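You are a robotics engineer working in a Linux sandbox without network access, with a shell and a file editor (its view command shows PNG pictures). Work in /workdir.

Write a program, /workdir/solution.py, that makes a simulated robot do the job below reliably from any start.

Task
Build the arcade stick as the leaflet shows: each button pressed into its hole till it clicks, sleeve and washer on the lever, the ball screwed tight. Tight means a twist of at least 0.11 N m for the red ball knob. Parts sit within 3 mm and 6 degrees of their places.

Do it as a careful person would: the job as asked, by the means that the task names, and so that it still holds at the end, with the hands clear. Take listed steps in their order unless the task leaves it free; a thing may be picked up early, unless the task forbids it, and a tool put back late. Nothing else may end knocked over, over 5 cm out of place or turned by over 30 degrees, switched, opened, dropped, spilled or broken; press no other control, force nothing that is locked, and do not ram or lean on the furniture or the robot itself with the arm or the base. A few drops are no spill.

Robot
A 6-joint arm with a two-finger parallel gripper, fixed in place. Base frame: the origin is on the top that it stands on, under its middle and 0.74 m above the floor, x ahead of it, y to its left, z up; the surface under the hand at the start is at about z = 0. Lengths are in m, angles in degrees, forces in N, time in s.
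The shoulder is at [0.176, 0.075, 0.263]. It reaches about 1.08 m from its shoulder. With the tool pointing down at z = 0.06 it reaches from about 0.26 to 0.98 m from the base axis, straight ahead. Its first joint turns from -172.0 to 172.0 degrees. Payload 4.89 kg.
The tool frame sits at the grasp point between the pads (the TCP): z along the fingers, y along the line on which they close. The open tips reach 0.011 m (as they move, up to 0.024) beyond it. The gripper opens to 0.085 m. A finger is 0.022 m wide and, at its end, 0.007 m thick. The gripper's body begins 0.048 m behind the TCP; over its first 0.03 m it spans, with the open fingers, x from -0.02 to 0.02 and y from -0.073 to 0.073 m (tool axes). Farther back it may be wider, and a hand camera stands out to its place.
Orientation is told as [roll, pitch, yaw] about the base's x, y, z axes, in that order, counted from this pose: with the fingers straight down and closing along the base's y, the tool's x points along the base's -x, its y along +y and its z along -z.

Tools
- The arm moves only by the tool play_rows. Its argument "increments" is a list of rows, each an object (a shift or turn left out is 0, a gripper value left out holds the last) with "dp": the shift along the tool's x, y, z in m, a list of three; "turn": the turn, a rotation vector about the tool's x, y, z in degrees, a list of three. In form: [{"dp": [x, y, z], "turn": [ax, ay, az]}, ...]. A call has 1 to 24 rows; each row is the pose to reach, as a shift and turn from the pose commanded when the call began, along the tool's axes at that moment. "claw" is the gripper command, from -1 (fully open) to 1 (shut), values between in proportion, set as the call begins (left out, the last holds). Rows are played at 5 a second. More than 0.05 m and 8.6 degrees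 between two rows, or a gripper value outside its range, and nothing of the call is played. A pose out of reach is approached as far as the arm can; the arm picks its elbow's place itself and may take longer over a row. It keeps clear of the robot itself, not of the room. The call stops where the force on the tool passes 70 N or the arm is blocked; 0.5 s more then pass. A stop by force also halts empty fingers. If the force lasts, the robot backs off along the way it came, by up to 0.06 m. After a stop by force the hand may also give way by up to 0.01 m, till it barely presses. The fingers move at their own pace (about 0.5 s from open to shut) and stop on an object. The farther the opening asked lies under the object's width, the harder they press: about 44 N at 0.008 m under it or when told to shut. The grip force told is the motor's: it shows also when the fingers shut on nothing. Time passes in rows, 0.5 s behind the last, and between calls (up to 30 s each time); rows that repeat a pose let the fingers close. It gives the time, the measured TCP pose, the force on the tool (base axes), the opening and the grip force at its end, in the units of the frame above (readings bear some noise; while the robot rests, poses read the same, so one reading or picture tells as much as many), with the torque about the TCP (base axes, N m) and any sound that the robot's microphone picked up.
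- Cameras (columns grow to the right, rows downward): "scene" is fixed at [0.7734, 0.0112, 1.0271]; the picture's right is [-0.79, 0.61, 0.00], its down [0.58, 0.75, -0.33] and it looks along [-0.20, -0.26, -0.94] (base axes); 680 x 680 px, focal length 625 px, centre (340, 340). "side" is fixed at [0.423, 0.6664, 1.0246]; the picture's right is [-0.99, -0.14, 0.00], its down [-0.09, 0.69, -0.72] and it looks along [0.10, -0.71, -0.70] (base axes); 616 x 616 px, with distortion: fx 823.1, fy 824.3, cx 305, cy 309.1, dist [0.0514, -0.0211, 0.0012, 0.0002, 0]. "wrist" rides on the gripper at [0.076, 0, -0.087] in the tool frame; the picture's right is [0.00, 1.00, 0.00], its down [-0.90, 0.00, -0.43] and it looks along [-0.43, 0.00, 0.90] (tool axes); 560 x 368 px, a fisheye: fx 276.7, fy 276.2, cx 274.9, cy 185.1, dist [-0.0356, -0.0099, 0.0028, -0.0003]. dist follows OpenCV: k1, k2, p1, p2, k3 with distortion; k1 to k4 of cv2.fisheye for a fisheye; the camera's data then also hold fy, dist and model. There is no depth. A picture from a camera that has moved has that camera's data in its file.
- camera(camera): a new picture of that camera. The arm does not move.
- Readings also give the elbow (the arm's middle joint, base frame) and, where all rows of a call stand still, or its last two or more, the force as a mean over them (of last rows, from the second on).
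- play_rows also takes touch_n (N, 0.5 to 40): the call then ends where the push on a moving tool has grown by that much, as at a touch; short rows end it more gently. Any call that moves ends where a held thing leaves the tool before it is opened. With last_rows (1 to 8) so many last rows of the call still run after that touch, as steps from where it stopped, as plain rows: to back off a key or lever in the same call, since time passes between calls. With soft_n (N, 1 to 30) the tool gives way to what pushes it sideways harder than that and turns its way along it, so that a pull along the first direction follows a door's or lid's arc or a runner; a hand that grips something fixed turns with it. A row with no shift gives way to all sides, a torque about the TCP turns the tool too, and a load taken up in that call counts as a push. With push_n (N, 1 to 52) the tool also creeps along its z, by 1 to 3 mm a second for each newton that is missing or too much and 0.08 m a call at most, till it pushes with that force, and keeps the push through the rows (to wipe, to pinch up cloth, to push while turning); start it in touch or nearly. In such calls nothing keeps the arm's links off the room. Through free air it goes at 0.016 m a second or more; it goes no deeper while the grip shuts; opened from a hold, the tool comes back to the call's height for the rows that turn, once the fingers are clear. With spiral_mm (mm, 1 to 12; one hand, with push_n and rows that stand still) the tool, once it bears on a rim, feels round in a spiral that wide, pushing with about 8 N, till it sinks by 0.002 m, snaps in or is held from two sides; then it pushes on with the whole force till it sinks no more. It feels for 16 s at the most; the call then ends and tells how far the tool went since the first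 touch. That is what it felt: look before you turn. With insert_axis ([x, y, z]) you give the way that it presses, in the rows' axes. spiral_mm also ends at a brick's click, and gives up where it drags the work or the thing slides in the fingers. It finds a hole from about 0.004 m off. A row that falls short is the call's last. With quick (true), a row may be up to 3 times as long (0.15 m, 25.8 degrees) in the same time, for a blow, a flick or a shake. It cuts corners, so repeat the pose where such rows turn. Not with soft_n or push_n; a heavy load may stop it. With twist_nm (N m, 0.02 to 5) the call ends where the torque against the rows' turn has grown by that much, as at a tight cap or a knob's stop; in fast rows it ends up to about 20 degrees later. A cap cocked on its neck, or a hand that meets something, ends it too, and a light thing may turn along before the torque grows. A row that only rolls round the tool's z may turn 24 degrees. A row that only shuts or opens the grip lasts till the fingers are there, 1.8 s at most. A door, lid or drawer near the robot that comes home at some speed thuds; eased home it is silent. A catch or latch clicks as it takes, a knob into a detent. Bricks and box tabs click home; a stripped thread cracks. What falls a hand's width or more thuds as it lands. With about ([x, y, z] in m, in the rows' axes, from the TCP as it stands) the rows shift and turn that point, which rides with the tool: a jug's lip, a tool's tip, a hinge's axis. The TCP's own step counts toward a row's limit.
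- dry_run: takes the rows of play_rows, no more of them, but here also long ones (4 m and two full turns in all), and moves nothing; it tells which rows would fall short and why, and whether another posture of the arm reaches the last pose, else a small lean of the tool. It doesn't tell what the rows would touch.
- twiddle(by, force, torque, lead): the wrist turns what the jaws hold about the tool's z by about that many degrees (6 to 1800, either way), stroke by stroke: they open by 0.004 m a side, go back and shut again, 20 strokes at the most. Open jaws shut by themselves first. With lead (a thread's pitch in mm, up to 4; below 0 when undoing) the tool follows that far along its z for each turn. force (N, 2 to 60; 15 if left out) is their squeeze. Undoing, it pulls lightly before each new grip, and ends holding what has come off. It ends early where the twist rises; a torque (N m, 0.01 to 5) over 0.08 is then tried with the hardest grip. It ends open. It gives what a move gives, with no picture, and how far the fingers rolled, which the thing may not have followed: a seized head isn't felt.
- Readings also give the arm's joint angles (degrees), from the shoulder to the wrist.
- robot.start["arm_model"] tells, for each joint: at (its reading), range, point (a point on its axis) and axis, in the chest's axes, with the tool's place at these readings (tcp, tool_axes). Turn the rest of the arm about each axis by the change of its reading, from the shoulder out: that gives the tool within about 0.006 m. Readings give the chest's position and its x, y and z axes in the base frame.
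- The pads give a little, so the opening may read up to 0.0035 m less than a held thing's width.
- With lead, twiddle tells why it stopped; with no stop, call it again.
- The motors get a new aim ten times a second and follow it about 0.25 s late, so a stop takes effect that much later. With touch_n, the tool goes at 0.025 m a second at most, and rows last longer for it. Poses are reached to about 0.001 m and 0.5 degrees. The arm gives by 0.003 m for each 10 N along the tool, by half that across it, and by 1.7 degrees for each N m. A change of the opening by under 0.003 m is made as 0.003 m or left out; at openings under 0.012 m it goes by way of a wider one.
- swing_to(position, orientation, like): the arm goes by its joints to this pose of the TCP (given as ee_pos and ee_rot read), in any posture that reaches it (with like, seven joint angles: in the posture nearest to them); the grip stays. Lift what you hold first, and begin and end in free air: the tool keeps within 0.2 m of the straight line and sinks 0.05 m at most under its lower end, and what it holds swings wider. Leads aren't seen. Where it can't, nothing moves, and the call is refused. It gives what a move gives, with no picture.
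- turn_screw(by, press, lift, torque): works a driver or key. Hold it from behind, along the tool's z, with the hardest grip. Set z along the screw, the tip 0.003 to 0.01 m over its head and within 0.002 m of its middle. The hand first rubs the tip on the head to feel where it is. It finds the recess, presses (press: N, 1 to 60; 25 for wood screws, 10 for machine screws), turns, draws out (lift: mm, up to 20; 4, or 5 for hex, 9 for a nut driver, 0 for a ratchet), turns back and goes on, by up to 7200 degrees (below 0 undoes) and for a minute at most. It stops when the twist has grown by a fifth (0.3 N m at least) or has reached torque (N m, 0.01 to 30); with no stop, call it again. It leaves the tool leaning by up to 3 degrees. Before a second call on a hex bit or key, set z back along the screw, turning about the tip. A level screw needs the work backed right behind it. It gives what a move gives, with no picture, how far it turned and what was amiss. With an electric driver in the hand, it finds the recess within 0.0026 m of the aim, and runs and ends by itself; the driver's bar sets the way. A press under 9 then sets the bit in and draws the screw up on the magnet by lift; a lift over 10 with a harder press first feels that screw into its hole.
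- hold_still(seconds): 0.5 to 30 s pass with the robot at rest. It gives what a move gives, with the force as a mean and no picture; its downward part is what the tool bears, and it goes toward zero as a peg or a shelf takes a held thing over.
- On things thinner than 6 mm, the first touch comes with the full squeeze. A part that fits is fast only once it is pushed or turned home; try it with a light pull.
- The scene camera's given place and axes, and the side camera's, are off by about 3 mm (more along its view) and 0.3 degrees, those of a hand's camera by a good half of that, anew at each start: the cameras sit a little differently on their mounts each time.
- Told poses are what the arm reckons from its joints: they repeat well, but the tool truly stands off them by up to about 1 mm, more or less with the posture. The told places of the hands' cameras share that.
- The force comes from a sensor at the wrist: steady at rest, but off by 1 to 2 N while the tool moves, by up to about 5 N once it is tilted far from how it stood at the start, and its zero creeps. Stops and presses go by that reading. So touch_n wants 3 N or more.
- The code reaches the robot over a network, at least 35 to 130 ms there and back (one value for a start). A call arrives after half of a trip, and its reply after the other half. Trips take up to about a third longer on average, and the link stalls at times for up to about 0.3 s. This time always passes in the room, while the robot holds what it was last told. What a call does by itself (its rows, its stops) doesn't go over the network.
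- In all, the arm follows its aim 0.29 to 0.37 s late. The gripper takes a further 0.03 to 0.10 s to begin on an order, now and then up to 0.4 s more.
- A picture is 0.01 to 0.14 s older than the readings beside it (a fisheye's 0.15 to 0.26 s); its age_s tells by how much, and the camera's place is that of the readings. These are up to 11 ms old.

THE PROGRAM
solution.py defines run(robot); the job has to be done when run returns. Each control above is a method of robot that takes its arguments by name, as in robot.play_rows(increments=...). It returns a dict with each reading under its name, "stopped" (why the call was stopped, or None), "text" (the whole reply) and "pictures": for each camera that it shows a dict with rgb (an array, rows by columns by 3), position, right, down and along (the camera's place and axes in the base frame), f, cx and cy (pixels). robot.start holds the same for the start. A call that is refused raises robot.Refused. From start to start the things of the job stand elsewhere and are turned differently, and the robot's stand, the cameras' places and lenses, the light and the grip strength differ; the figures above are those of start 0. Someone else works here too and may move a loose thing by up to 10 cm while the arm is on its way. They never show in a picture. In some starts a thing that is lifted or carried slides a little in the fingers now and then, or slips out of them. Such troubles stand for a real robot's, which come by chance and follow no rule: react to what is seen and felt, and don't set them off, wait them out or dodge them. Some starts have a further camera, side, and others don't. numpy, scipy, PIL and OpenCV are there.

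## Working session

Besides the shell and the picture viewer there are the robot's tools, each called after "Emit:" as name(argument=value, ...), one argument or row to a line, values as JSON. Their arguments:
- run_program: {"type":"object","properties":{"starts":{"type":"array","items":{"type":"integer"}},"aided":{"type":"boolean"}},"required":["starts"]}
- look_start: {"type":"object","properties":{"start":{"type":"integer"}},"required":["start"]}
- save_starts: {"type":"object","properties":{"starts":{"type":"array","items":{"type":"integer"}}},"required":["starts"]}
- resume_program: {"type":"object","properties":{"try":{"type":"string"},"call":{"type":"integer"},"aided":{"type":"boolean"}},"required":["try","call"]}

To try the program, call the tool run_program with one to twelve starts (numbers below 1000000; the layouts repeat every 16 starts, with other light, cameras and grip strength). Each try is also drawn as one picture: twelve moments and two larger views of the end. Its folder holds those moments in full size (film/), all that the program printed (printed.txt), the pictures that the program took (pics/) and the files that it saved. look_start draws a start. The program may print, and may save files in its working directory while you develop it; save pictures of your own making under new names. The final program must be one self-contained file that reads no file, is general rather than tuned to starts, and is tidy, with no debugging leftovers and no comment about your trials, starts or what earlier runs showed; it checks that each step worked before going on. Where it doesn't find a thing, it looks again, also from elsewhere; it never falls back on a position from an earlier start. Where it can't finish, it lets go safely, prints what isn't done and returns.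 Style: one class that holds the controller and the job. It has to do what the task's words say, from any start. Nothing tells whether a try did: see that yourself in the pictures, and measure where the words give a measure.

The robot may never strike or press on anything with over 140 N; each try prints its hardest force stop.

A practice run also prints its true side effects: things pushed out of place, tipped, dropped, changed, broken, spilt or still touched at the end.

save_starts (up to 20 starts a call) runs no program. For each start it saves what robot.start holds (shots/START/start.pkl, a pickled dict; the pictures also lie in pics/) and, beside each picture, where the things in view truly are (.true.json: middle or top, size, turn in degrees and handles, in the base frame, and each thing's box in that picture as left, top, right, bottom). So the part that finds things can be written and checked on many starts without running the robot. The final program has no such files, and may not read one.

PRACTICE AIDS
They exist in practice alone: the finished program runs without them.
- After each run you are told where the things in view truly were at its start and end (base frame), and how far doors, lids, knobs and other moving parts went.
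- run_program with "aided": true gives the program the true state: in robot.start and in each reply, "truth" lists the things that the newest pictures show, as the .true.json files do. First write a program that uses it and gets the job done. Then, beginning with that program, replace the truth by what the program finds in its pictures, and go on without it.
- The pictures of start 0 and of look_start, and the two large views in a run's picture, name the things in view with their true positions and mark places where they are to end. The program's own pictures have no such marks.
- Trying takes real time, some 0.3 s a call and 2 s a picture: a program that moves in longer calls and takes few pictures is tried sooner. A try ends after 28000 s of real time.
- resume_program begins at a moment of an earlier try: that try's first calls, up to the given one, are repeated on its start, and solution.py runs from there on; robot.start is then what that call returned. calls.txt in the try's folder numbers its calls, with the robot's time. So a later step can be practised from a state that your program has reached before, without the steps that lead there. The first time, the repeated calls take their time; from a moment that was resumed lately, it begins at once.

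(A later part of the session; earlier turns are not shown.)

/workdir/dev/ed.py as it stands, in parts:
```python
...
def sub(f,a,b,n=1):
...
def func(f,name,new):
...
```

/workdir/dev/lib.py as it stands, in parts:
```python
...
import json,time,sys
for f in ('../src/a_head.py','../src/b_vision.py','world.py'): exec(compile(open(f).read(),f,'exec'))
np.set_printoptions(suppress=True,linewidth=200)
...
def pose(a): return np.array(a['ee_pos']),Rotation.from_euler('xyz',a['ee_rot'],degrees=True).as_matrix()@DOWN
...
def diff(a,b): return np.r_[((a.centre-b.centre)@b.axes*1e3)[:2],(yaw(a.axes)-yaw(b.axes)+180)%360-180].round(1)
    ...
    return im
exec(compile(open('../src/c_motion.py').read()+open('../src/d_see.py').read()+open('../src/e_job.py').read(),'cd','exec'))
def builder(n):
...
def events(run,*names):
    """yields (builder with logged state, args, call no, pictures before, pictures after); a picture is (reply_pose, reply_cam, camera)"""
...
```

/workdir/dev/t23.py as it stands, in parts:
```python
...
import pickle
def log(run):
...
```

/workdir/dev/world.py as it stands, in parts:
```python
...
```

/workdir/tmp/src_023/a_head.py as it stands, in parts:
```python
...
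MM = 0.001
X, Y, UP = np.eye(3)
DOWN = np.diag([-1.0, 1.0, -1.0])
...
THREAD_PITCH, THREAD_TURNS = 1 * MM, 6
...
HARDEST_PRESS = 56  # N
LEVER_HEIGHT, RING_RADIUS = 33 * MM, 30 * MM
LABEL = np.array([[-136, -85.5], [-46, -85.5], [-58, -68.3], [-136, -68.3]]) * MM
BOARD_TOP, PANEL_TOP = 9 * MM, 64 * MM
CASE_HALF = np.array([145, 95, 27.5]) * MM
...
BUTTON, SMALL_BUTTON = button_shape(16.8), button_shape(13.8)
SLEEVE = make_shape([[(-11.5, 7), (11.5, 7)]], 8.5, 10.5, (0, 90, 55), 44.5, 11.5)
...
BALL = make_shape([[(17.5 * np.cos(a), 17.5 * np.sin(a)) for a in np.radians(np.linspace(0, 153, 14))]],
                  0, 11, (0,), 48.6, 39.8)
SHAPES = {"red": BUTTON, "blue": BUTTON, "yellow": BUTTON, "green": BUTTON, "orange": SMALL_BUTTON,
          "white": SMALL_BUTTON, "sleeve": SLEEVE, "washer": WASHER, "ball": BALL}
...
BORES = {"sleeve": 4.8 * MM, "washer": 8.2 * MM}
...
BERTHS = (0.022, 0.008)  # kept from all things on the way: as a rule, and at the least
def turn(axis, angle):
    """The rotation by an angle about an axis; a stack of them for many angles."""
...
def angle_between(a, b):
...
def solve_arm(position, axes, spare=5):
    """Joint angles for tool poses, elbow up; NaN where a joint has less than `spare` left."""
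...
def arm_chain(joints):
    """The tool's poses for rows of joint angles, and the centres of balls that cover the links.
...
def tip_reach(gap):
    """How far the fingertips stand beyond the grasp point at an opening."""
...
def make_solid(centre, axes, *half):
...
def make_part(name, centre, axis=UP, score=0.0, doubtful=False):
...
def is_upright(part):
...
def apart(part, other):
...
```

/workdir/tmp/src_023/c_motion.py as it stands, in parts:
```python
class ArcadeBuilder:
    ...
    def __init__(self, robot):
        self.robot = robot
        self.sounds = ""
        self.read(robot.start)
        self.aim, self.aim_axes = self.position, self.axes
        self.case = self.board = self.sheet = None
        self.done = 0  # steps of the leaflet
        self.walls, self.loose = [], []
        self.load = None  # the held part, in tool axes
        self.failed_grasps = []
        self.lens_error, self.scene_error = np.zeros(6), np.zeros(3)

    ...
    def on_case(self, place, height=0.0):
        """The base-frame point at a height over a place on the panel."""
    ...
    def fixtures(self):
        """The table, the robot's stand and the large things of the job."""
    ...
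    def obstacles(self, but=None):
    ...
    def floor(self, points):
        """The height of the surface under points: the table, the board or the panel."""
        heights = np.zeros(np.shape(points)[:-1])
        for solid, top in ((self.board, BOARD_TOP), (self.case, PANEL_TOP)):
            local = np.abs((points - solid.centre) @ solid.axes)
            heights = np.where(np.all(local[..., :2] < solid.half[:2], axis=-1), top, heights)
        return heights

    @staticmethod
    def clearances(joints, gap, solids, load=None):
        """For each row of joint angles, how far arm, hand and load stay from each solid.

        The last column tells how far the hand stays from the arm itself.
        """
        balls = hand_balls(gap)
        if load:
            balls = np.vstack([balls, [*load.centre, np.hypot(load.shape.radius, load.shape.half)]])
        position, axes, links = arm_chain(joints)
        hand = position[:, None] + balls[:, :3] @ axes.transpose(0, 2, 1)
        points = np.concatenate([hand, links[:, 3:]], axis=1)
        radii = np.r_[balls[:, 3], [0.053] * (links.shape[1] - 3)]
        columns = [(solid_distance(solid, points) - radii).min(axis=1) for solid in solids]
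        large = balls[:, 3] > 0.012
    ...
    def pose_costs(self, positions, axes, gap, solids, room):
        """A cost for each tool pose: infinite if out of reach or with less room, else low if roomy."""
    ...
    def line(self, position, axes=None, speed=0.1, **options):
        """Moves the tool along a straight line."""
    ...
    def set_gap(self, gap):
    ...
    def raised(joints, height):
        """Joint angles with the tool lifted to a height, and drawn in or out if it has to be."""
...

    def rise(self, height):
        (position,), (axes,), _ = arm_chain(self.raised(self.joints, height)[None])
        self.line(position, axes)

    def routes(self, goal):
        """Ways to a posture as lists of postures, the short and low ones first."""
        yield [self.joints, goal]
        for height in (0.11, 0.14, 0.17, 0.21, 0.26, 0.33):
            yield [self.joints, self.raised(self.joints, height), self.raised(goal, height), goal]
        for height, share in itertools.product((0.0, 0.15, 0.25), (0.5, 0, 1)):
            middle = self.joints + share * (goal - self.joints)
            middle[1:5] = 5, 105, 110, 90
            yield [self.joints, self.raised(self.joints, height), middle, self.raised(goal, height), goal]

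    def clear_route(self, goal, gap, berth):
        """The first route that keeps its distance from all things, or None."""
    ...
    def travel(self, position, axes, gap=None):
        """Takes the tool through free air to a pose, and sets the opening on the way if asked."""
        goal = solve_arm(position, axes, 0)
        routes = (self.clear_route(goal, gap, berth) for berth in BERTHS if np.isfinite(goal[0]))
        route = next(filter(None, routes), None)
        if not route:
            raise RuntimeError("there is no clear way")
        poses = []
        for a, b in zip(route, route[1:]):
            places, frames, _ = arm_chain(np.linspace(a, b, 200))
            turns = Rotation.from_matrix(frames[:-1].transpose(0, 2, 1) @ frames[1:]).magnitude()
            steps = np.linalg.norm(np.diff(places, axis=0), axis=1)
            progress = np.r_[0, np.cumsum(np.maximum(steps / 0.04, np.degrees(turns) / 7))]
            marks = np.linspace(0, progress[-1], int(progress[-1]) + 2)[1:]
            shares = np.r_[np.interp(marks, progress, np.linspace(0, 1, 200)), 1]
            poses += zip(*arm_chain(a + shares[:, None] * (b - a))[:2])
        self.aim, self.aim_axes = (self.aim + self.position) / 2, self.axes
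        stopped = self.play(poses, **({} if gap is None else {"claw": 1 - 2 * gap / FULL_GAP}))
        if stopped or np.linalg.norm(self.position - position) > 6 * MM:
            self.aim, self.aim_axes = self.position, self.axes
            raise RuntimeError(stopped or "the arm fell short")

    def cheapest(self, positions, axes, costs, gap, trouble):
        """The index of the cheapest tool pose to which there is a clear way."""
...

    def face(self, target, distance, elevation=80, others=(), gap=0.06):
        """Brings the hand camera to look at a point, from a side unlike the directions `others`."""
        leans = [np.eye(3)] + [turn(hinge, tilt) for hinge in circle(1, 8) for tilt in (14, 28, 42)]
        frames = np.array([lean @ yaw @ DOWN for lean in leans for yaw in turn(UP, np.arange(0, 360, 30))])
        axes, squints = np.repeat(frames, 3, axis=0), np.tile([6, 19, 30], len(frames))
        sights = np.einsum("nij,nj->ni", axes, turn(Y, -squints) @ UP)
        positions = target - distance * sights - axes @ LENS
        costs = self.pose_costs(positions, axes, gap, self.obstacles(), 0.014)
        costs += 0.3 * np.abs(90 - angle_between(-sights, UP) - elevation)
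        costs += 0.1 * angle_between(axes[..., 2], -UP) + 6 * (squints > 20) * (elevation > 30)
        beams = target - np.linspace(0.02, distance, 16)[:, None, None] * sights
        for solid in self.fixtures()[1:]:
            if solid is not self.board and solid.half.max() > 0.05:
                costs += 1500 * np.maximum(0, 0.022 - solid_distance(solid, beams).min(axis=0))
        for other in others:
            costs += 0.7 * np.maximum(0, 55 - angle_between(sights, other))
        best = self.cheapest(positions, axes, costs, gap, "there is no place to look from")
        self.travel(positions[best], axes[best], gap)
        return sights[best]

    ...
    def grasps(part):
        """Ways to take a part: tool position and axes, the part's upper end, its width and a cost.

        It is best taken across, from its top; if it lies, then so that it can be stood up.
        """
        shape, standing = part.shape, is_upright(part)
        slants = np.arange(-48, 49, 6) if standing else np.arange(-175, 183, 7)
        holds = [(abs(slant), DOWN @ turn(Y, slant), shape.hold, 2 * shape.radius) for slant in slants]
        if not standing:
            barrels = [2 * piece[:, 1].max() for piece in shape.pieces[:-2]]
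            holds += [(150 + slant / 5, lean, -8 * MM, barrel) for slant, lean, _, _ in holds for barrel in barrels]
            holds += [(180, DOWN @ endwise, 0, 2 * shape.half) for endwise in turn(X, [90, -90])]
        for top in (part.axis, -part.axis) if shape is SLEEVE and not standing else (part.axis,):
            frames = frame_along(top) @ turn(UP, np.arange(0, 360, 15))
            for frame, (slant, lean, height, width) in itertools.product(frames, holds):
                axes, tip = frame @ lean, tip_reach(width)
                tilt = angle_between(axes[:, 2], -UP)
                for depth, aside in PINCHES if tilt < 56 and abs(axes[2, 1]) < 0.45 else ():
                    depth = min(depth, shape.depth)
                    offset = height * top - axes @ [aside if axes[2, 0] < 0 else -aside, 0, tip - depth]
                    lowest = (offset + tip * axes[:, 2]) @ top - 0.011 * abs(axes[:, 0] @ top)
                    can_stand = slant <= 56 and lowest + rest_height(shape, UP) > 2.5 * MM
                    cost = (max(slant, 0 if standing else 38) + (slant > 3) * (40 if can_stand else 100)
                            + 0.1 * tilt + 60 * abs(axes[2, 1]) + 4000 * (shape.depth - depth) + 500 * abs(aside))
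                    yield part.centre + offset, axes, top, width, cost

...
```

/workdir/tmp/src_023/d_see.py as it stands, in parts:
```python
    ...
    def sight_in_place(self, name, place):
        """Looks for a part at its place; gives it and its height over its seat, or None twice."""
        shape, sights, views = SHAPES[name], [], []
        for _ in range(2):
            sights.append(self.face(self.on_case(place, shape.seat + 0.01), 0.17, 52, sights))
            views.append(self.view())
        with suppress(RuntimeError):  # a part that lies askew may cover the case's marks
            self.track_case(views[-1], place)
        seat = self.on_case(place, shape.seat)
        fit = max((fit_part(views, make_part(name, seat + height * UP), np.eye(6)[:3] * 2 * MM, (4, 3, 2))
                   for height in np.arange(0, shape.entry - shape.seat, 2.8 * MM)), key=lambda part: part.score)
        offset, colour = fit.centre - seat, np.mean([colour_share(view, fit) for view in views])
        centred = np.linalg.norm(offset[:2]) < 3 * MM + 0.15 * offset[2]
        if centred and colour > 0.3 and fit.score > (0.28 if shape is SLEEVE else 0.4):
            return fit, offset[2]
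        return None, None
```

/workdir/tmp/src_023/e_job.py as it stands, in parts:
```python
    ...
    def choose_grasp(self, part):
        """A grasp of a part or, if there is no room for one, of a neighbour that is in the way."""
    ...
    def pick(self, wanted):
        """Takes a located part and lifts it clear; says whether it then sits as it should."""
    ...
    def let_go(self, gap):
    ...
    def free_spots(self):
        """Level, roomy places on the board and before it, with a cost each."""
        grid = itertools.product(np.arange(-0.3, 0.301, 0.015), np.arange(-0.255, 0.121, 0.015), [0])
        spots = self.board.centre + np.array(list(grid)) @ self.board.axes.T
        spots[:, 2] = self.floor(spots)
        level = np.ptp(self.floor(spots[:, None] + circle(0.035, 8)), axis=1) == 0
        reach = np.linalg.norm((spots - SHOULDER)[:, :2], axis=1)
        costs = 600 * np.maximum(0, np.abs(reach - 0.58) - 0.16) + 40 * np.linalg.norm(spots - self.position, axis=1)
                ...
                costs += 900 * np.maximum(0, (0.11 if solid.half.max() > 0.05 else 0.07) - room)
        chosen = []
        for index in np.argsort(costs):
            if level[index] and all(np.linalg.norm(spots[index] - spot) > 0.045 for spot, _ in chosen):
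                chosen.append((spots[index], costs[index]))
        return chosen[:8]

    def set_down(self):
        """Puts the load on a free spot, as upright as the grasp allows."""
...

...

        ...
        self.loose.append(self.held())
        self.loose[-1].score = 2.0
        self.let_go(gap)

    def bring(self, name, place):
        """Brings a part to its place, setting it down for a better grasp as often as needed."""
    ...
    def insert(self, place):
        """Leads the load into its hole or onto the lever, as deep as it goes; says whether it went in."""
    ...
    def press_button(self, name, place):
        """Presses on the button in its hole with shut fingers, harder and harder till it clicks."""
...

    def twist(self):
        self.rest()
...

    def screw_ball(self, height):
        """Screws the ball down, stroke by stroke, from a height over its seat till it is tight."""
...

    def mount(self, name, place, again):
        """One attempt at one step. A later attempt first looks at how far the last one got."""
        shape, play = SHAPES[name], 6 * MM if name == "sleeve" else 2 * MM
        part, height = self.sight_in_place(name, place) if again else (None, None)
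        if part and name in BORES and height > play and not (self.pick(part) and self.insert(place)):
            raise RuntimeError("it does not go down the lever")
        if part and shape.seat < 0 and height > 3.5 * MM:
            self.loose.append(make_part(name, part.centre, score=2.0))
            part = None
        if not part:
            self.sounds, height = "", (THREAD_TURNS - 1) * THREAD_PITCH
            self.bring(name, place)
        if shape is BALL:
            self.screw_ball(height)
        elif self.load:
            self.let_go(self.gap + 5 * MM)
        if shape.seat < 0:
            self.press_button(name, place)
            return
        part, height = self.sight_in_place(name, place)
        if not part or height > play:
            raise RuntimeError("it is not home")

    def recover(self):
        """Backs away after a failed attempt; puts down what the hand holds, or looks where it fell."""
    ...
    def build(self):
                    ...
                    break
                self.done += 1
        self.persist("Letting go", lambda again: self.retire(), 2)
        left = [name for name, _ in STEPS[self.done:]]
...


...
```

View /workdir/tmp/a.png

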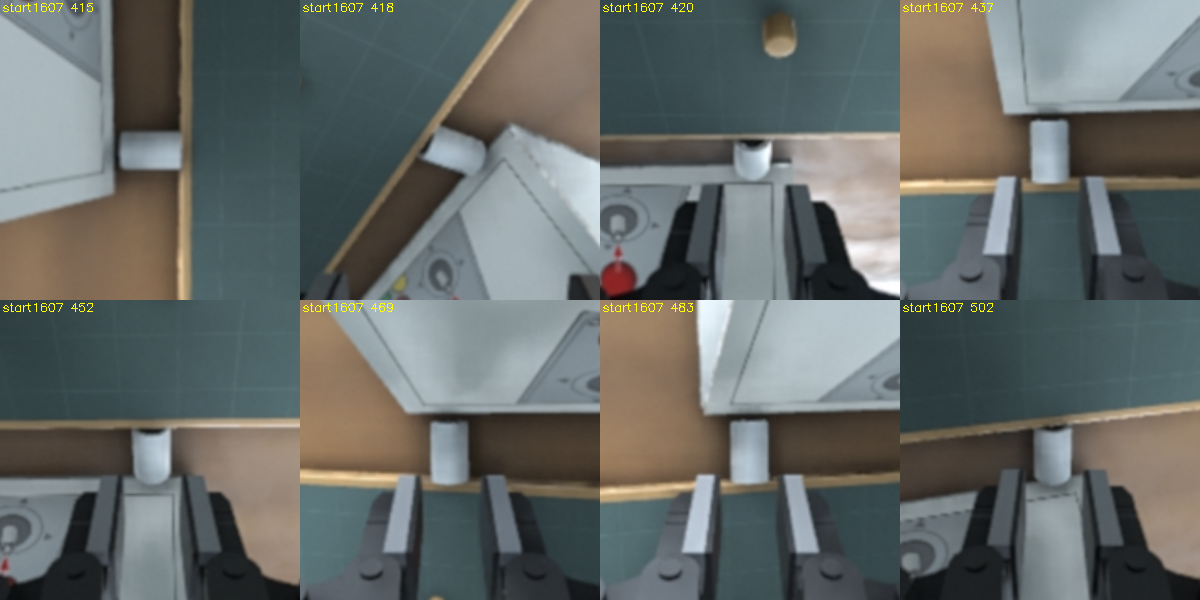

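```bash
cd /workdir/dev; cat > t48.py <<'E'
from t23 import *
import glob,os
# carried paths: length, top height, farthest towards the front
for run in sorted(glob.glob('../runs/'+sys.argv[1]+'*')):
    run=os.path.basename(run); C=log(run); case=[t for c in C for t in c[2].get('truth',[]) if 'case' in t['name']][0]
    s=next(events(run,'mount'))[0]; out=[]; cur=[]; last=C[0][2]
    for n,k,a in C[1:]:
        if 'ee_pos' not in a: continue
        if n=='play_rows' and last['grasp_force']>1.5 and last['finger_gap']>.01:
            p,R=pose(last); cur+=[p+R@r['dp'] for r in k['increments']]
        elif cur:
            P=(np.array(cur)-s.case.centre*[1,1,0])@s.case.axes; L=np.linalg.norm(np.diff(P,axis=0),axis=1).sum()
            if L>.03: out.append('%d/%d/%d'%(L*100,P[:,2].max()*100,P[:,1].min()*100))
            cur=[]
        last=a
    print(run[4:],' '.join(out[:26]))
E
python3 t48.py 024; for r in 019_start56 019_start60 015_start57 015_start59 019_start51; do grep DROP ../runs/$r/trace.txt | tail -3 | tr '\n' ' '; echo; done; cat > t49.py <<'E'
from lib import *
for s,args,n,B,A in events('024_start1612','set_down'):
    if n!=307: continue
    s.travel=lambda p,a,g=None:(_ for _ in ()).throw(StopIteration((p,a)))
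    sp=s.free_spots(); print([(((p-s.case.centre)@s.case.axes)[:2].round(2),round(c)) for p,c in sp])
    try: s.set_down()
    except RuntimeError as e: p,a=e.__cause__.value
    g=solve_arm(p,a,0); print(s.joints,g.round(),p)
    sol=s.obstacles()
    for r in list(s.routes(g))[:9]:
        path=np.vstack([np.linspace(a,b,40) for a,b in zip(r,r[1:])]); c=s.clearances(path,s.gap,sol,s.load); print(len(r),[(i,round(c[0,i]*1e3),round(c[:,i].min()*1e3),round(c[-1,i]*1e3)) for i in range(c.shape[1]) if c[:,i].min()<.022],c.shape[1])
E
python3 t49.py
```

```text
start1607 24/14/6 61/11/-20 19/11/-22 48/14/-20 34/14/0 63/11/-20 21/10/-21 46/17/-20 33/17/2 30/14/1 40/14/-21 44/17/-15 36/14/-20 32/14/-6 58/11/-21 50/13/-22 34/16/-20 29/14/0 66/15/0
start1609 25/14/6 48/16/3 31/14/0 48/14/2 32/17/2 33/14/1 77/31/-24 57/31/-20 85/30/-20 9/8/-20 19/11/-20 9/8/-20 9/8/-20 9/7/-20 53/31/-20 34/14/-15 36/13/-7 33/16/0 3/14/0 40/18/-20 40/16/-20 29/14/0 63/17/0
start1612 21/14/6 51/15/5 37/14/0 34/15/-7 48/17/-6 56/18/-14 46/17/-3 47/17/-1 40/11/-21 41/31/-39
start1613 28/14/6 48/15/6 38/17/0 45/15/2 36/14/-19 49/14/-20 30/14/1 44/16/-3 33/11/-21 81/31/-25 48/17/-20 40/12/-20 33/14/-20 32/14/-18 32/16/0 29/14/0 54/15/0
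start1614 23/14/7 60/19/6 35/14/1 32/14/-6 50/17/-8 53/17/-13 46/17/-3 47/17/-1 43/10/-20 12/7/-20 32/14/-20 39/11/-19 32/13/-19 51/17/-19 56/18/-20 34/16/0 29/14/0 56/15/0
start1615 28/14/6 47/11/-21 12/7/-23 52/14/-20 33/14/0 44/15/2 29/14/2 33/14/1 36/14/-19 39/14/-20 52/18/-15 33/14/-17 32/11/-20 32/14/-20 31/16/0 29/14/0 54/15/0
start1623 24/14/6 61/11/-20 11/7/-21 48/14/-20 35/14/0 38/13/-6 33/17/2 30/14/1 40/14/-21 53/17/-18 36/14/-20 61/11/-20 25/10/-21 50/14/-20 58/11/-21 83/31/-38 59/16/-20 34/16/-20 29/14/0 66/15/0
start1625 25/14/6 48/16/3 43/14/-15 48/14/2 31/17/2 86/31/-20 19/11/-20 9/8/-20 9/8/-20 9/8/-20 9/8/-20 9/8/-20 9/8/-20 9/8/-20 9/8/-20 9/7/-20 9/8/-20 9/8/-20 9/8/-20 9/8/-20 9/8/-20 9/8/-20 9/8/-20 9/8/-20 9/8/-20 9/8/-20
  DROP yellow [138. 187. 119.]   DROP green [  2. -14. 121.]   DROP yellow [-321. -194.   86.] 
  DROP yellow [-71.   7. 154.]   DROP green [-174. -116.  149.]   DROP yellow [171. 159. 106.] 
  DROP yellow [ 88.  51. 146.]   DROP green [111.  18. 116.]   DROP yellow [  31. -103.  219.] 
  DROP yellow [159.  91. 118.]   DROP green [ -31. -212.  159.]   DROP yellow [-180. -160.   73.] 
  DROP blue [ 124. -156.   70.]   DROP yellow [ 68.  65. 146.]   DROP green [-187. -119.  148.] 
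[(array([ 0.06, -0.21]), 3), (array([ 0.01, -0.21]), 4), (array([-0.03, -0.21]), 5), (array([-0.08, -0.21]), 6), (array([-0.12, -0.2 ]), 8), (array([-0.17, -0.2 ]), 10), (array([-0.21, -0.2 ]), 12), (array([-0.24, -0.16]), 13)]Traceback (most recent call last):
  File "/workdir/dev/t49.py", line 6, in <module>
    try: s.set_down()
         ~~~~~~~~~~^^
  File "cd", line 665, in set_down
  File "/workdir/dev/t49.py", line 4, in <lambda>
    s.travel=lambda p,a,g=None:(_ for _ in ()).throw(StopIteration((p,a)))
                               ~~~~~~~~~~~~~~~~~~~~~^^^^^^^^^^^^^^^^^^^^^^
  File "/workdir/dev/t49.py", line 4, in <genexpr>
    s.travel=lambda p,a,g=None:(_ for _ in ()).throw(StopIteration((p,a)))
StopIteration: (array([0.48661325, 0.01150913, 0.07621017]), array([[-0.21631372,  0.96458303,  0.15095682],
       [ 0.79396893,  0.26377588, -0.54775507],
       [-0.56817401,  0.00136808, -0.8229073 ]]))
```

```bash
cd /workdir/dev; cat > t49.py <<'E'
from lib import *
class Stop(Exception): pass
def tr(p,a,g=None): raise Stop(p,a)
for run in ('024_start1612','024_start1613','024_start1623','024_start1609'):
  for s,args,n,B,A in events(run,'set_down','insert'):
    s.travel=tr
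    try: getattr(s,s.event)(*args)
    except Stop as e: p,a=e.args
    g=solve_arm(p,a,0); r=s.clear_route(g,None,.022) or s.clear_route(g,None,.008)
    if len(r)<5: continue
    print(run,s.event,n,s.joints,g.round(),p.round(3),'tight route',len(s.clear_route(g,None,.008)))
    sol=s.obstacles()+[make_solid(-UP, np.eye(3), 3, 3, 1 + BOARD_TOP + 2 * BUTTON.half)]
    for r in list(s.routes(g))[:7:2]:
        path=np.vstack([np.linspace(a,b,40) for a,b in zip(r,r[1:])]); c=s.clearances(path,s.gap,sol,s.load); print('  ',len(r),[(i,round(c[0,i]*1e3),round(c[:,i].min()*1e3),round(c[-1,i]*1e3)) for i in range(c.shape[1]) if c[:,i].min()<.022],c.shape[1])
E
python3 t49.py
```

```text
024_start1612 set_down 307 [ 10.8  36.4 135.8 177.6 137.4 -96.7] [  1.  28. 138. 175. 123.  73.] [0.487 0.012 0.076] tight route 5
   2 [(35, -15, -15, -8), (36, 34, 2, 69)] 37
   4 [(35, -15, -15, -8), (36, 34, 2, 69)] 37
   4 [(35, -15, -15, -8), (36, 34, 2, 69)] 37
   4 [(35, -15, -15, -8), (36, 34, 2, 69)] 37
024_start1613 set_down 292 [ 10.5  77.3  24.   64.9 125.6 -37.6] [  -7.   64.   43.   75.   78. -161.] [0.789 0.095 0.076] tight route 4
   2 [(0, 25, 11, 33), (33, -16, -30, -8), (34, 21, 21, 114)] 35
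   4 [(33, -16, -16, -8), (34, 21, 21, 114)] 35
   4 [(33, -16, -16, -8), (34, 21, 21, 114)] 35
   4 [(33, -16, -16, -8), (34, 21, 14, 114)] 35
024_start1623 set_down 486 [  5.9  54.5  91.1 165.2 135.5  69.9] [   4.   51.   89.  150.  131. -105.] [0.774 0.02  0.07 ] tight route 5
   2 [(36, -15, -15, -3), (37, 49, 5, 51)] 38
   4 [(36, -15, -15, -3), (37, 49, 5, 51)] 38
   4 [(36, -15, -15, -3), (37, 49, 5, 51)] 38
   4 [(36, -15, -15, -3), (37, 49, 5, 51)] 38
024_start1609 set_down 231 [-102.4   23.1  134.   117.5  119.7  -30.9] [-91.  48.  81.  92. 122. -35.] [ 0.058 -0.577  0.075] tight route 5
   2 [(1, 8, 8, 278), (2, 13, 13, 136), (32, -16, -16, -8)] 34
   4 [(1, 8, 4, 278), (2, 13, 13, 136), (32, -16, -16, -8)] 34
   4 [(1, 8, 5, 278), (2, 13, 13, 136), (32, -16, -16, -8)] 34
   4 [(1, 8, 6, 278), (2, 13, 13, 136), (32, -16, -16, -8)] 34
024_start1609 insert 250 [-104.7   29.8  112.2  142.    89.9   15.3] [-86.  13. 127. 140.  90.  93.] [ 0.224 -0.438  0.134] tight route 5
   2 [(2, 11, 11, 63), (4, 74, 3, 23), (32, -8, -8, 46)] 34
   4 [(2, 11, 5, 63), (32, -8, -8, 46)] 34
   4 [(2, 11, 5, 63), (32, -8, -8, 46)] 34
   4 [(2, 11, 5, 63), (32, -8, -8, 46)] 34
024_start1609 set_down 275 [-52.2  -0.2 153.7 142.4 104.1 128.9] [-100.   22.  125.  137.  105.  125.] [ 0.053 -0.437  0.079] tight route 4
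   2 [(2, 125, 19, 19), (4, 130, -22, 63), (33, 1, -8, -8)] 35
   4 [(2, 125, 19, 19), (12, 83, 11, 286), (33, 1, -8, -8)] 35
   4 [(2, 125, 19, 19), (12, 83, -49, 286), (33, 1, -8, -8)] 35
   4 [(2, 125, 19, 19), (12, 83, -87, 286), (33, 1, -8, -8)] 35
024_start1609 insert 394 [-103.9   22.5  126.   148.7   95.9  -89.1] [-83.  20. 116. 131.  94. -38.] [ 0.24  -0.478  0.134] tight route 5
   2 [(2, 8, 8, 73), (4, 85, -2, 23), (31, 126, 21, 25), (32, 126, 20, 23), (33, -7, -7, 46)] 35
   4 [(2, 8, 7, 73), (33, -7, -7, 46)] 35
   4 [(2, 8, 7, 73), (33, -7, -7, 46)] 35
   4 [(2, 8, 7, 73), (33, -7, -7, 46)] 35
```

```bash
cd /workdir/dev; python3 - <<'E'
from ed import *
# middle holds for the lying sleeve
sub('c_motion.py','''        holds = [(abs(slant), DOWN @ turn(Y, slant), shape.hold, 2 * shape.radius) for slant in slants]
''','''        either_end = shape is SLEEVE and not standing
        holds = [(abs(slant), DOWN @ turn(Y, slant), share * shape.hold, 2 * shape.radius)
                 for slant in slants for share in ((1, 0.6, 0.2) if either_end else (1,))]
''')
sub('c_motion.py','for top in (part.axis, -part.axis) if shape is SLEEVE and not standing else (part.axis,):','for top in (part.axis, -part.axis) if either_end else (part.axis,):')
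# low routes with an upright hand
sub('c_motion.py','''    def rise(self, height):''','''    @staticmethod
    def righted(joints, height):
        """Joint angles with the tool at a height over its place, pointing down; NaN if out of reach."""
        place = arm_chain(joints[None])[0][0] * [1, 1, 0]
        return np.r_[solve_arm(place + height * UP, turn(UP, joints[0]) @ DOWN, 0)[:5], joints[5]]

    def rise(self, height):''')
sub('c_motion.py','''            yield [self.joints, self.raised(self.joints, height), self.raised(goal, height), goal]
        for height, share''','''            first, last = self.raised(self.joints, height), self.raised(goal, height)
            yield [self.joints, first, last, goal]
            between = [self.righted(first, height), self.righted(last, height)]
            if np.isfinite(between).all():
                yield [self.joints, first, *between, last, goal]
        for height, share''')
sub('c_motion.py','''        poses = []
        for a, b in zip(route''','''        poses, stride = [], 0.025 if self.load else 0.04
        for a, b in zip(route''')
sub('c_motion.py','np.maximum(steps / 0.04,','np.maximum(steps / stride,')
sub('c_motion.py','''        self.failed_grasps = []
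''','''        self.failed_grasps, self.used_spots = [], []
''')
sub('c_motion.py','''    def face(self, target''','''    def upright_poses(self, position, gap, room):
        """Tool poses at one position that point straight down, and their costs."""
        axes = turn(UP, np.arange(0, 360, 30)) @ DOWN
        positions = np.tile(position, (len(axes), 1))
        return positions, axes, self.pose_costs(positions, axes, gap, self.fixtures() + self.walls, room)

    def face(self, target''')
sub('e_job.py','''        chosen = []
        for index in np.argsort(costs):
            if level[index] and all(np.linalg.norm(spots[index] - spot) > 0.045 for spot, _ in chosen):
                chosen.append((spots[index], costs[index]))
        return chosen[:8]
''','''        costs += sum(25 * (np.linalg.norm(spots - used, axis=1) < 0.06) for used in self.used_spots[1:])
        chosen = []
        while level.any() and len(chosen) < 8:
            index = np.argmin(np.where(level, costs, np.inf))
            level &= np.linalg.norm(spots - spots[index], axis=1) > 0.045
            if np.isfinite(self.upright_poses(spots[index] + 0.07 * UP, self.gap, BERTHS[0])[2]).any():
                chosen.append((spots[index], costs[index]))
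        return chosen
''')
sub('e_job.py','"""Level, roomy places on the board and before it, with a cost each."""','"""Level, roomy places from which a part can be taken again from above, with a cost each."""')
sub('e_job.py','''        self.loose[-1].score = 2.0
''','''        self.loose[-1].score = 2.0
        self.used_spots.append(spot)
''')
sub('e_job.py','''                self.done += 1
''','''                self.done, self.used_spots = self.done + 1, []
''')
# the sleeve is checked by touch
sub('e_job.py','''    def twist(self):''','''    def feel_sleeve(self, name, place):
        """Does by touch what `sight_in_place` does, since the sleeve hardly shows on the pale panel."""
        width, wide, found = 2 * SLEEVE.radius, 0.04, (None, None)
        above = self.on_case(place, 0.06 + tip_reach(width))
        positions, axes, costs = self.upright_poses(above, wide, BERTHS[1])
        self.travel(above, axes[self.cheapest(positions, axes, costs, wide, "the lever is out of reach")], wide)
        for height in (SLEEVE_SNAG, 0):
            if self.line(self.on_case(place, height + 8 * MM + tip_reach(width)), speed=0.025, touch_n=6):
                break
            self.set_gap(width - 2 * MM)
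            felt = self.gripping and abs(self.gap - width) < 2 * MM
            self.set_gap(wide)
            if felt:
                found = make_part(name, self.on_case(place, SLEEVE.seat + height)), height
                break
        self.line(above, speed=0.06)
        return found

    def twist(self):''')
sub('a_head.py','LEVER_HEIGHT, RING_RADIUS = 33 * MM, 30 * MM\n','LEVER_HEIGHT, RING_RADIUS = 33 * MM, 30 * MM\nSLEEVE_SNAG = 22 * MM  # the height of the lever\'s shoulder, on which the sleeve may hang\n')
func('e_job.py','mount','''
    def mount(self, name, place, again):
        """One attempt at one step. A later attempt first finds out how far the last one got."""
        shape, check = SHAPES[name], self.feel_sleeve if name == "sleeve" else self.sight_in_place
        part, height = check(name, place) if again else (None, None)
        if part and name in BORES and height > 2 * MM and not (self.pick(part) and self.insert(place)):
            raise RuntimeError("it does not go down the lever")
        if part and shape.seat < 0 and height > 3.5 * MM:
            self.loose.append(make_part(name, part.centre, score=2.0))
            part = None
        if not part:
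            self.sounds, height = "", (THREAD_TURNS - 1) * THREAD_PITCH
            self.bring(name, place)
        if shape is BALL:
            self.screw_ball(height)
        elif self.load:
            self.let_go(self.gap + 5 * MM)
        if shape.seat < 0:
            self.press_button(name, place)
            return
        part, height = check(name, place)
        if not part or height > 2 * MM:
            raise RuntimeError("it is not home")
''')
sub('d_see.py','fit.score > (0.28 if shape is SLEEVE else 0.4)','fit.score > 0.4')
E
cat > t50.py <<'E'
from lib import *
for run in sys.argv[1:]:
  for s,args,n,B,A in events(run,'pick'):
    p=args[0]
    if p.name!='sleeve' or is_upright(p): continue
    s.failed_grasps=[]; s.loose=[q for q in s.loose if apart(p,q)>.001]+[p]; s.inspect=lambda g:s.loose.remove(g) if 0 else setattr(s,'loose',[q for q in s.loose if q is not g])
    t0=time.time()
    try: g=s.choose_grasp(p)
    except RuntimeError as e: print(run,n,e); continue
    c=s.clearances(solve_arm(g.position,g.axes)[None],g.gap,s.fixtures())[0]
    loc=(p.centre-g.position)@g.axes
    print(run,n,'gap',round(g.gap*1e3),'table,board,sheet,foot',(c[[0,5,6,7]]*1e3).round(1).clip(0,99),'centre on pad',(loc[0]*1e3).round(1),((tip_reach(g.width)-loc[2])*1e3).round(1),'slant',angle_between(g.top,-g.axes[:,2]).round(),'%.1fs'%(time.time()-t0))
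E
python3 t50.py 024_start1607 024_start1623 019_start55 014_start39 019_start53 022_start53 2>&1 | tail -32; python3 t49.py | grep -v "^  "
```

```text
024_start1607 418 gap 25 table,board,sheet,foot [ 3.3  4.3  3.2 13.8] centre on pad -7.2 1.9 slant 49.0 2.4s
024_start1607 435 gap 25 table,board,sheet,foot [ 3.   3.8  2.7 13.2] centre on pad -7.2 1.9 slant 49.0 1.9s
024_start1607 449 gap 25 table,board,sheet,foot [ 3.   3.9  2.6 13.2] centre on pad -7.2 1.9 slant 49.0 2.0s
024_start1607 467 gap 25 table,board,sheet,foot [ 3.1  3.9  2.9 13.4] centre on pad -7.2 1.9 slant 49.0 1.9s
024_start1607 481 gap 25 table,board,sheet,foot [ 3.6  4.1  3.2 13.8] centre on pad -7.2 1.9 slant 49.0 2.0s
024_start1607 499 gap 25 table,board,sheet,foot [ 3.2  3.8  3.1 13.6] centre on pad -7.2 1.9 slant 49.0 1.9s
024_start1607 516 gap 25 table,board,sheet,foot [ 3.3  3.9  3.2 13.7] centre on pad -7.2 1.9 slant 49.0 2.0s
024_start1607 539 gap 25 table,board,sheet,foot [ 3.3 26.9 99.  99. ] centre on pad -2.8 -3.3 slant 42.0 3.7s
024_start1623 426 gap 25 table,board,sheet,foot [ 3.4  4.8  2.2 13.2] centre on pad -7.2 1.9 slant 49.0 2.0s
024_start1623 442 gap 25 table,board,sheet,foot [ 2.7  3.9  1.9 12.6] centre on pad -7.2 1.9 slant 49.0 2.5s
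024_start1623 459 gap 25 table,board,sheet,foot [ 3.6  4.7  2.1 13.1] centre on pad -7.2 1.9 slant 49.0 1.8s
024_start1623 479 gap 25 table,board,sheet,foot [ 2.  87.7 99.  99. ] centre on pad 2.8 -3.3 slant 42.0 5.6s
019_start55 676 gap 25 table,board,sheet,foot [ 3.6  4.4  5.1 15.2] centre on pad -7.2 1.9 slant 49.0 1.7s
019_start55 701 gap 25 table,board,sheet,foot [ 3.7 25.3 99.  99. ] centre on pad -3.6 -4.0 slant 35.0 3.4s
014_start39 388 gap 25 table,board,sheet,foot [ 3.4  1.5  9.1 18.2] centre on pad -2.1 -2.6 slant 49.0 2.3s
014_start39 405 gap 25 table,board,sheet,foot [ 3.   1.4  8.5 17.8] centre on pad -2.1 -2.6 slant 49.0 2.0s
014_start39 426 gap 25 table,board,sheet,foot [ 2.8 75.4 99.  99. ] centre on pad 2.8 -3.3 slant 42.0 3.7s
019_start53 745 gap 27 table,board,sheet,foot [3.3 6.5 1.7 9.5] centre on pad -8.0 3.0 slant 90.0 8.1s
019_start53 760 gap 27 table,board,sheet,foot [1.4 7.2 0.3 8.9] centre on pad -8.0 3.0 slant 90.0 7.0s
019_start53 770 gap 34 table,board,sheet,foot [2.6 6.7 1.4 9.5] centre on pad -8.0 3.0 slant 90.0 1.9s
019_start53 795 gap 18 table,board,sheet,foot [0.8 0.1 0.  8.6] centre on pad -5.1 -0.8 slant 42.0 8.0s
019_start53 810 gap 18 table,board,sheet,foot [0.  0.  0.3 8.6] centre on pad -2.8 -3.3 slant 42.0 8.3s
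019_start53 820 gap 18 table,board,sheet,foot [ 1.4  0.   1.9 10.2] centre on pad -2.8 -3.3 slant 42.0 8.0s
019_start53 831 gap 18 table,board,sheet,foot [1.2 0.2 0.3 8.9] centre on pad -5.1 -0.8 slant 42.0 7.5s
022_start53 5 gap 18 table,board,sheet,foot [0.9 0.  1.2 9.8] centre on pad -2.8 -3.3 slant 42.0 7.4s
022_start53 20 gap 18 table,board,sheet,foot [0.  0.  0.3 8.5] centre on pad -2.8 -3.3 slant 42.0 7.8s
022_start53 36 gap 18 table,board,sheet,foot [1.8 0.9 1.2 9.8] centre on pad -2.8 -3.3 slant 42.0 7.4s
022_start53 52 gap 18 table,board,sheet,foot [ 2.2  0.7  1.3 10. ] centre on pad -2.8 -3.3 slant 42.0 7.5s
022_start53 69 gap 18 table,board,sheet,foot [2.3 0.8 1.3 9.9] centre on pad -2.8 -3.3 slant 42.0 7.5s
022_start53 83 gap 18 table,board,sheet,foot [ 2.6  1.   1.6 10.5] centre on pad -2.8 -3.3 slant 42.0 7.5s
022_start53 102 gap 18 table,board,sheet,foot [2.  0.8 1.2 9.8] centre on pad -2.8 -3.3 slant 42.0 7.2s
024_start1612 set_down 307 [ 10.8  36.4 135.8 177.6 137.4 -96.7] [  1.  28. 138. 175. 123.  73.] [0.487 0.012 0.076] tight route 6
024_start1613 set_down 152 [  7.8  61.7  62.  116.7 134.6 100.4] [-14.  51.  74. 106.  60.  56.] [0.782 0.088 0.075] tight route 6
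024_start1613 set_down 292 [ 10.5  77.3  24.   64.9 125.6 -37.6] [  -7.   64.   43.   75.   78. -161.] [0.789 0.095 0.076] tight route 4
024_start1623 set_down 486 [  5.9  54.5  91.1 165.2 135.5  69.9] [   4.   51.   89.  150.  131. -105.] [0.774 0.02  0.07 ] tight route 6
024_start1609 set_down 231 [-102.4   23.1  134.   117.5  119.7  -30.9] [-76.  53.  81. 136. 138. -92.] [ 0.196 -0.715  0.084] tight route 5
024_start1609 insert 250 [-104.7   29.8  112.2  142.    89.9   15.3] [-86.  13. 127. 140.  90.  93.] [ 0.224 -0.438  0.134] tight route 5
024_start1609 insert 394 [-103.9   22.5  126.   148.7   95.9  -89.1] [-83.  20. 116. 131.  94. -38.] [ 0.24  -0.478  0.134] tight route 5
```

```bash
cd /workdir && cat mk.sh && wc -l src/*.py && ls runs | tail -30
```

```text
#!/bin/bash
# mk.sh: dev build ; mk.sh final ; mk.sh resume RUN CALL
cd /workdir; cat src/a_head.py src/b_vision.py src/c_motion.py src/d_see.py src/e_job.py > solution.py
if [ "$1" != final ]; then
  if [ "$1" = resume ]; then python3 - $2 $3 >> solution.py <<'P'
import sys,pickle
f=open(f'runs/{sys.argv[1]}/log.pkl','rb'); st=None
while True:
    try: n,k,a=pickle.load(f)
    except EOFError: break
    if n=='note' and k['n']<=int(sys.argv[2]): st=k['state']
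print(f'RESUME="{pickle.dumps(st).hex()}"')
P
  else echo 'RESUME=None' >> solution.py; fi
  cat dev/proxy.py dev/hooks.py >> solution.py
fi
python3 -c "import solution" && wc -l solution.py
  245 src/a_head.py
  384 src/b_vision.py
  337 src/c_motion.py
  251 src/d_see.py
  323 src/e_job.py
 1540 total
019_start54
019_start55
019_start56
019_start58
019_start60
019_start61
019_start62
020_start50
021_start50
022_start53
023_start1600
023_start1601
023_start1602
023_start1603
023_start1604
023_start1605
023_start1606
023_start1607
023_start1608
023_start1609
023_start1610
023_start1611
024_start1607
024_start1609
024_start1612
024_start1613
024_start1614
024_start1615
024_start1623
024_start1625
```

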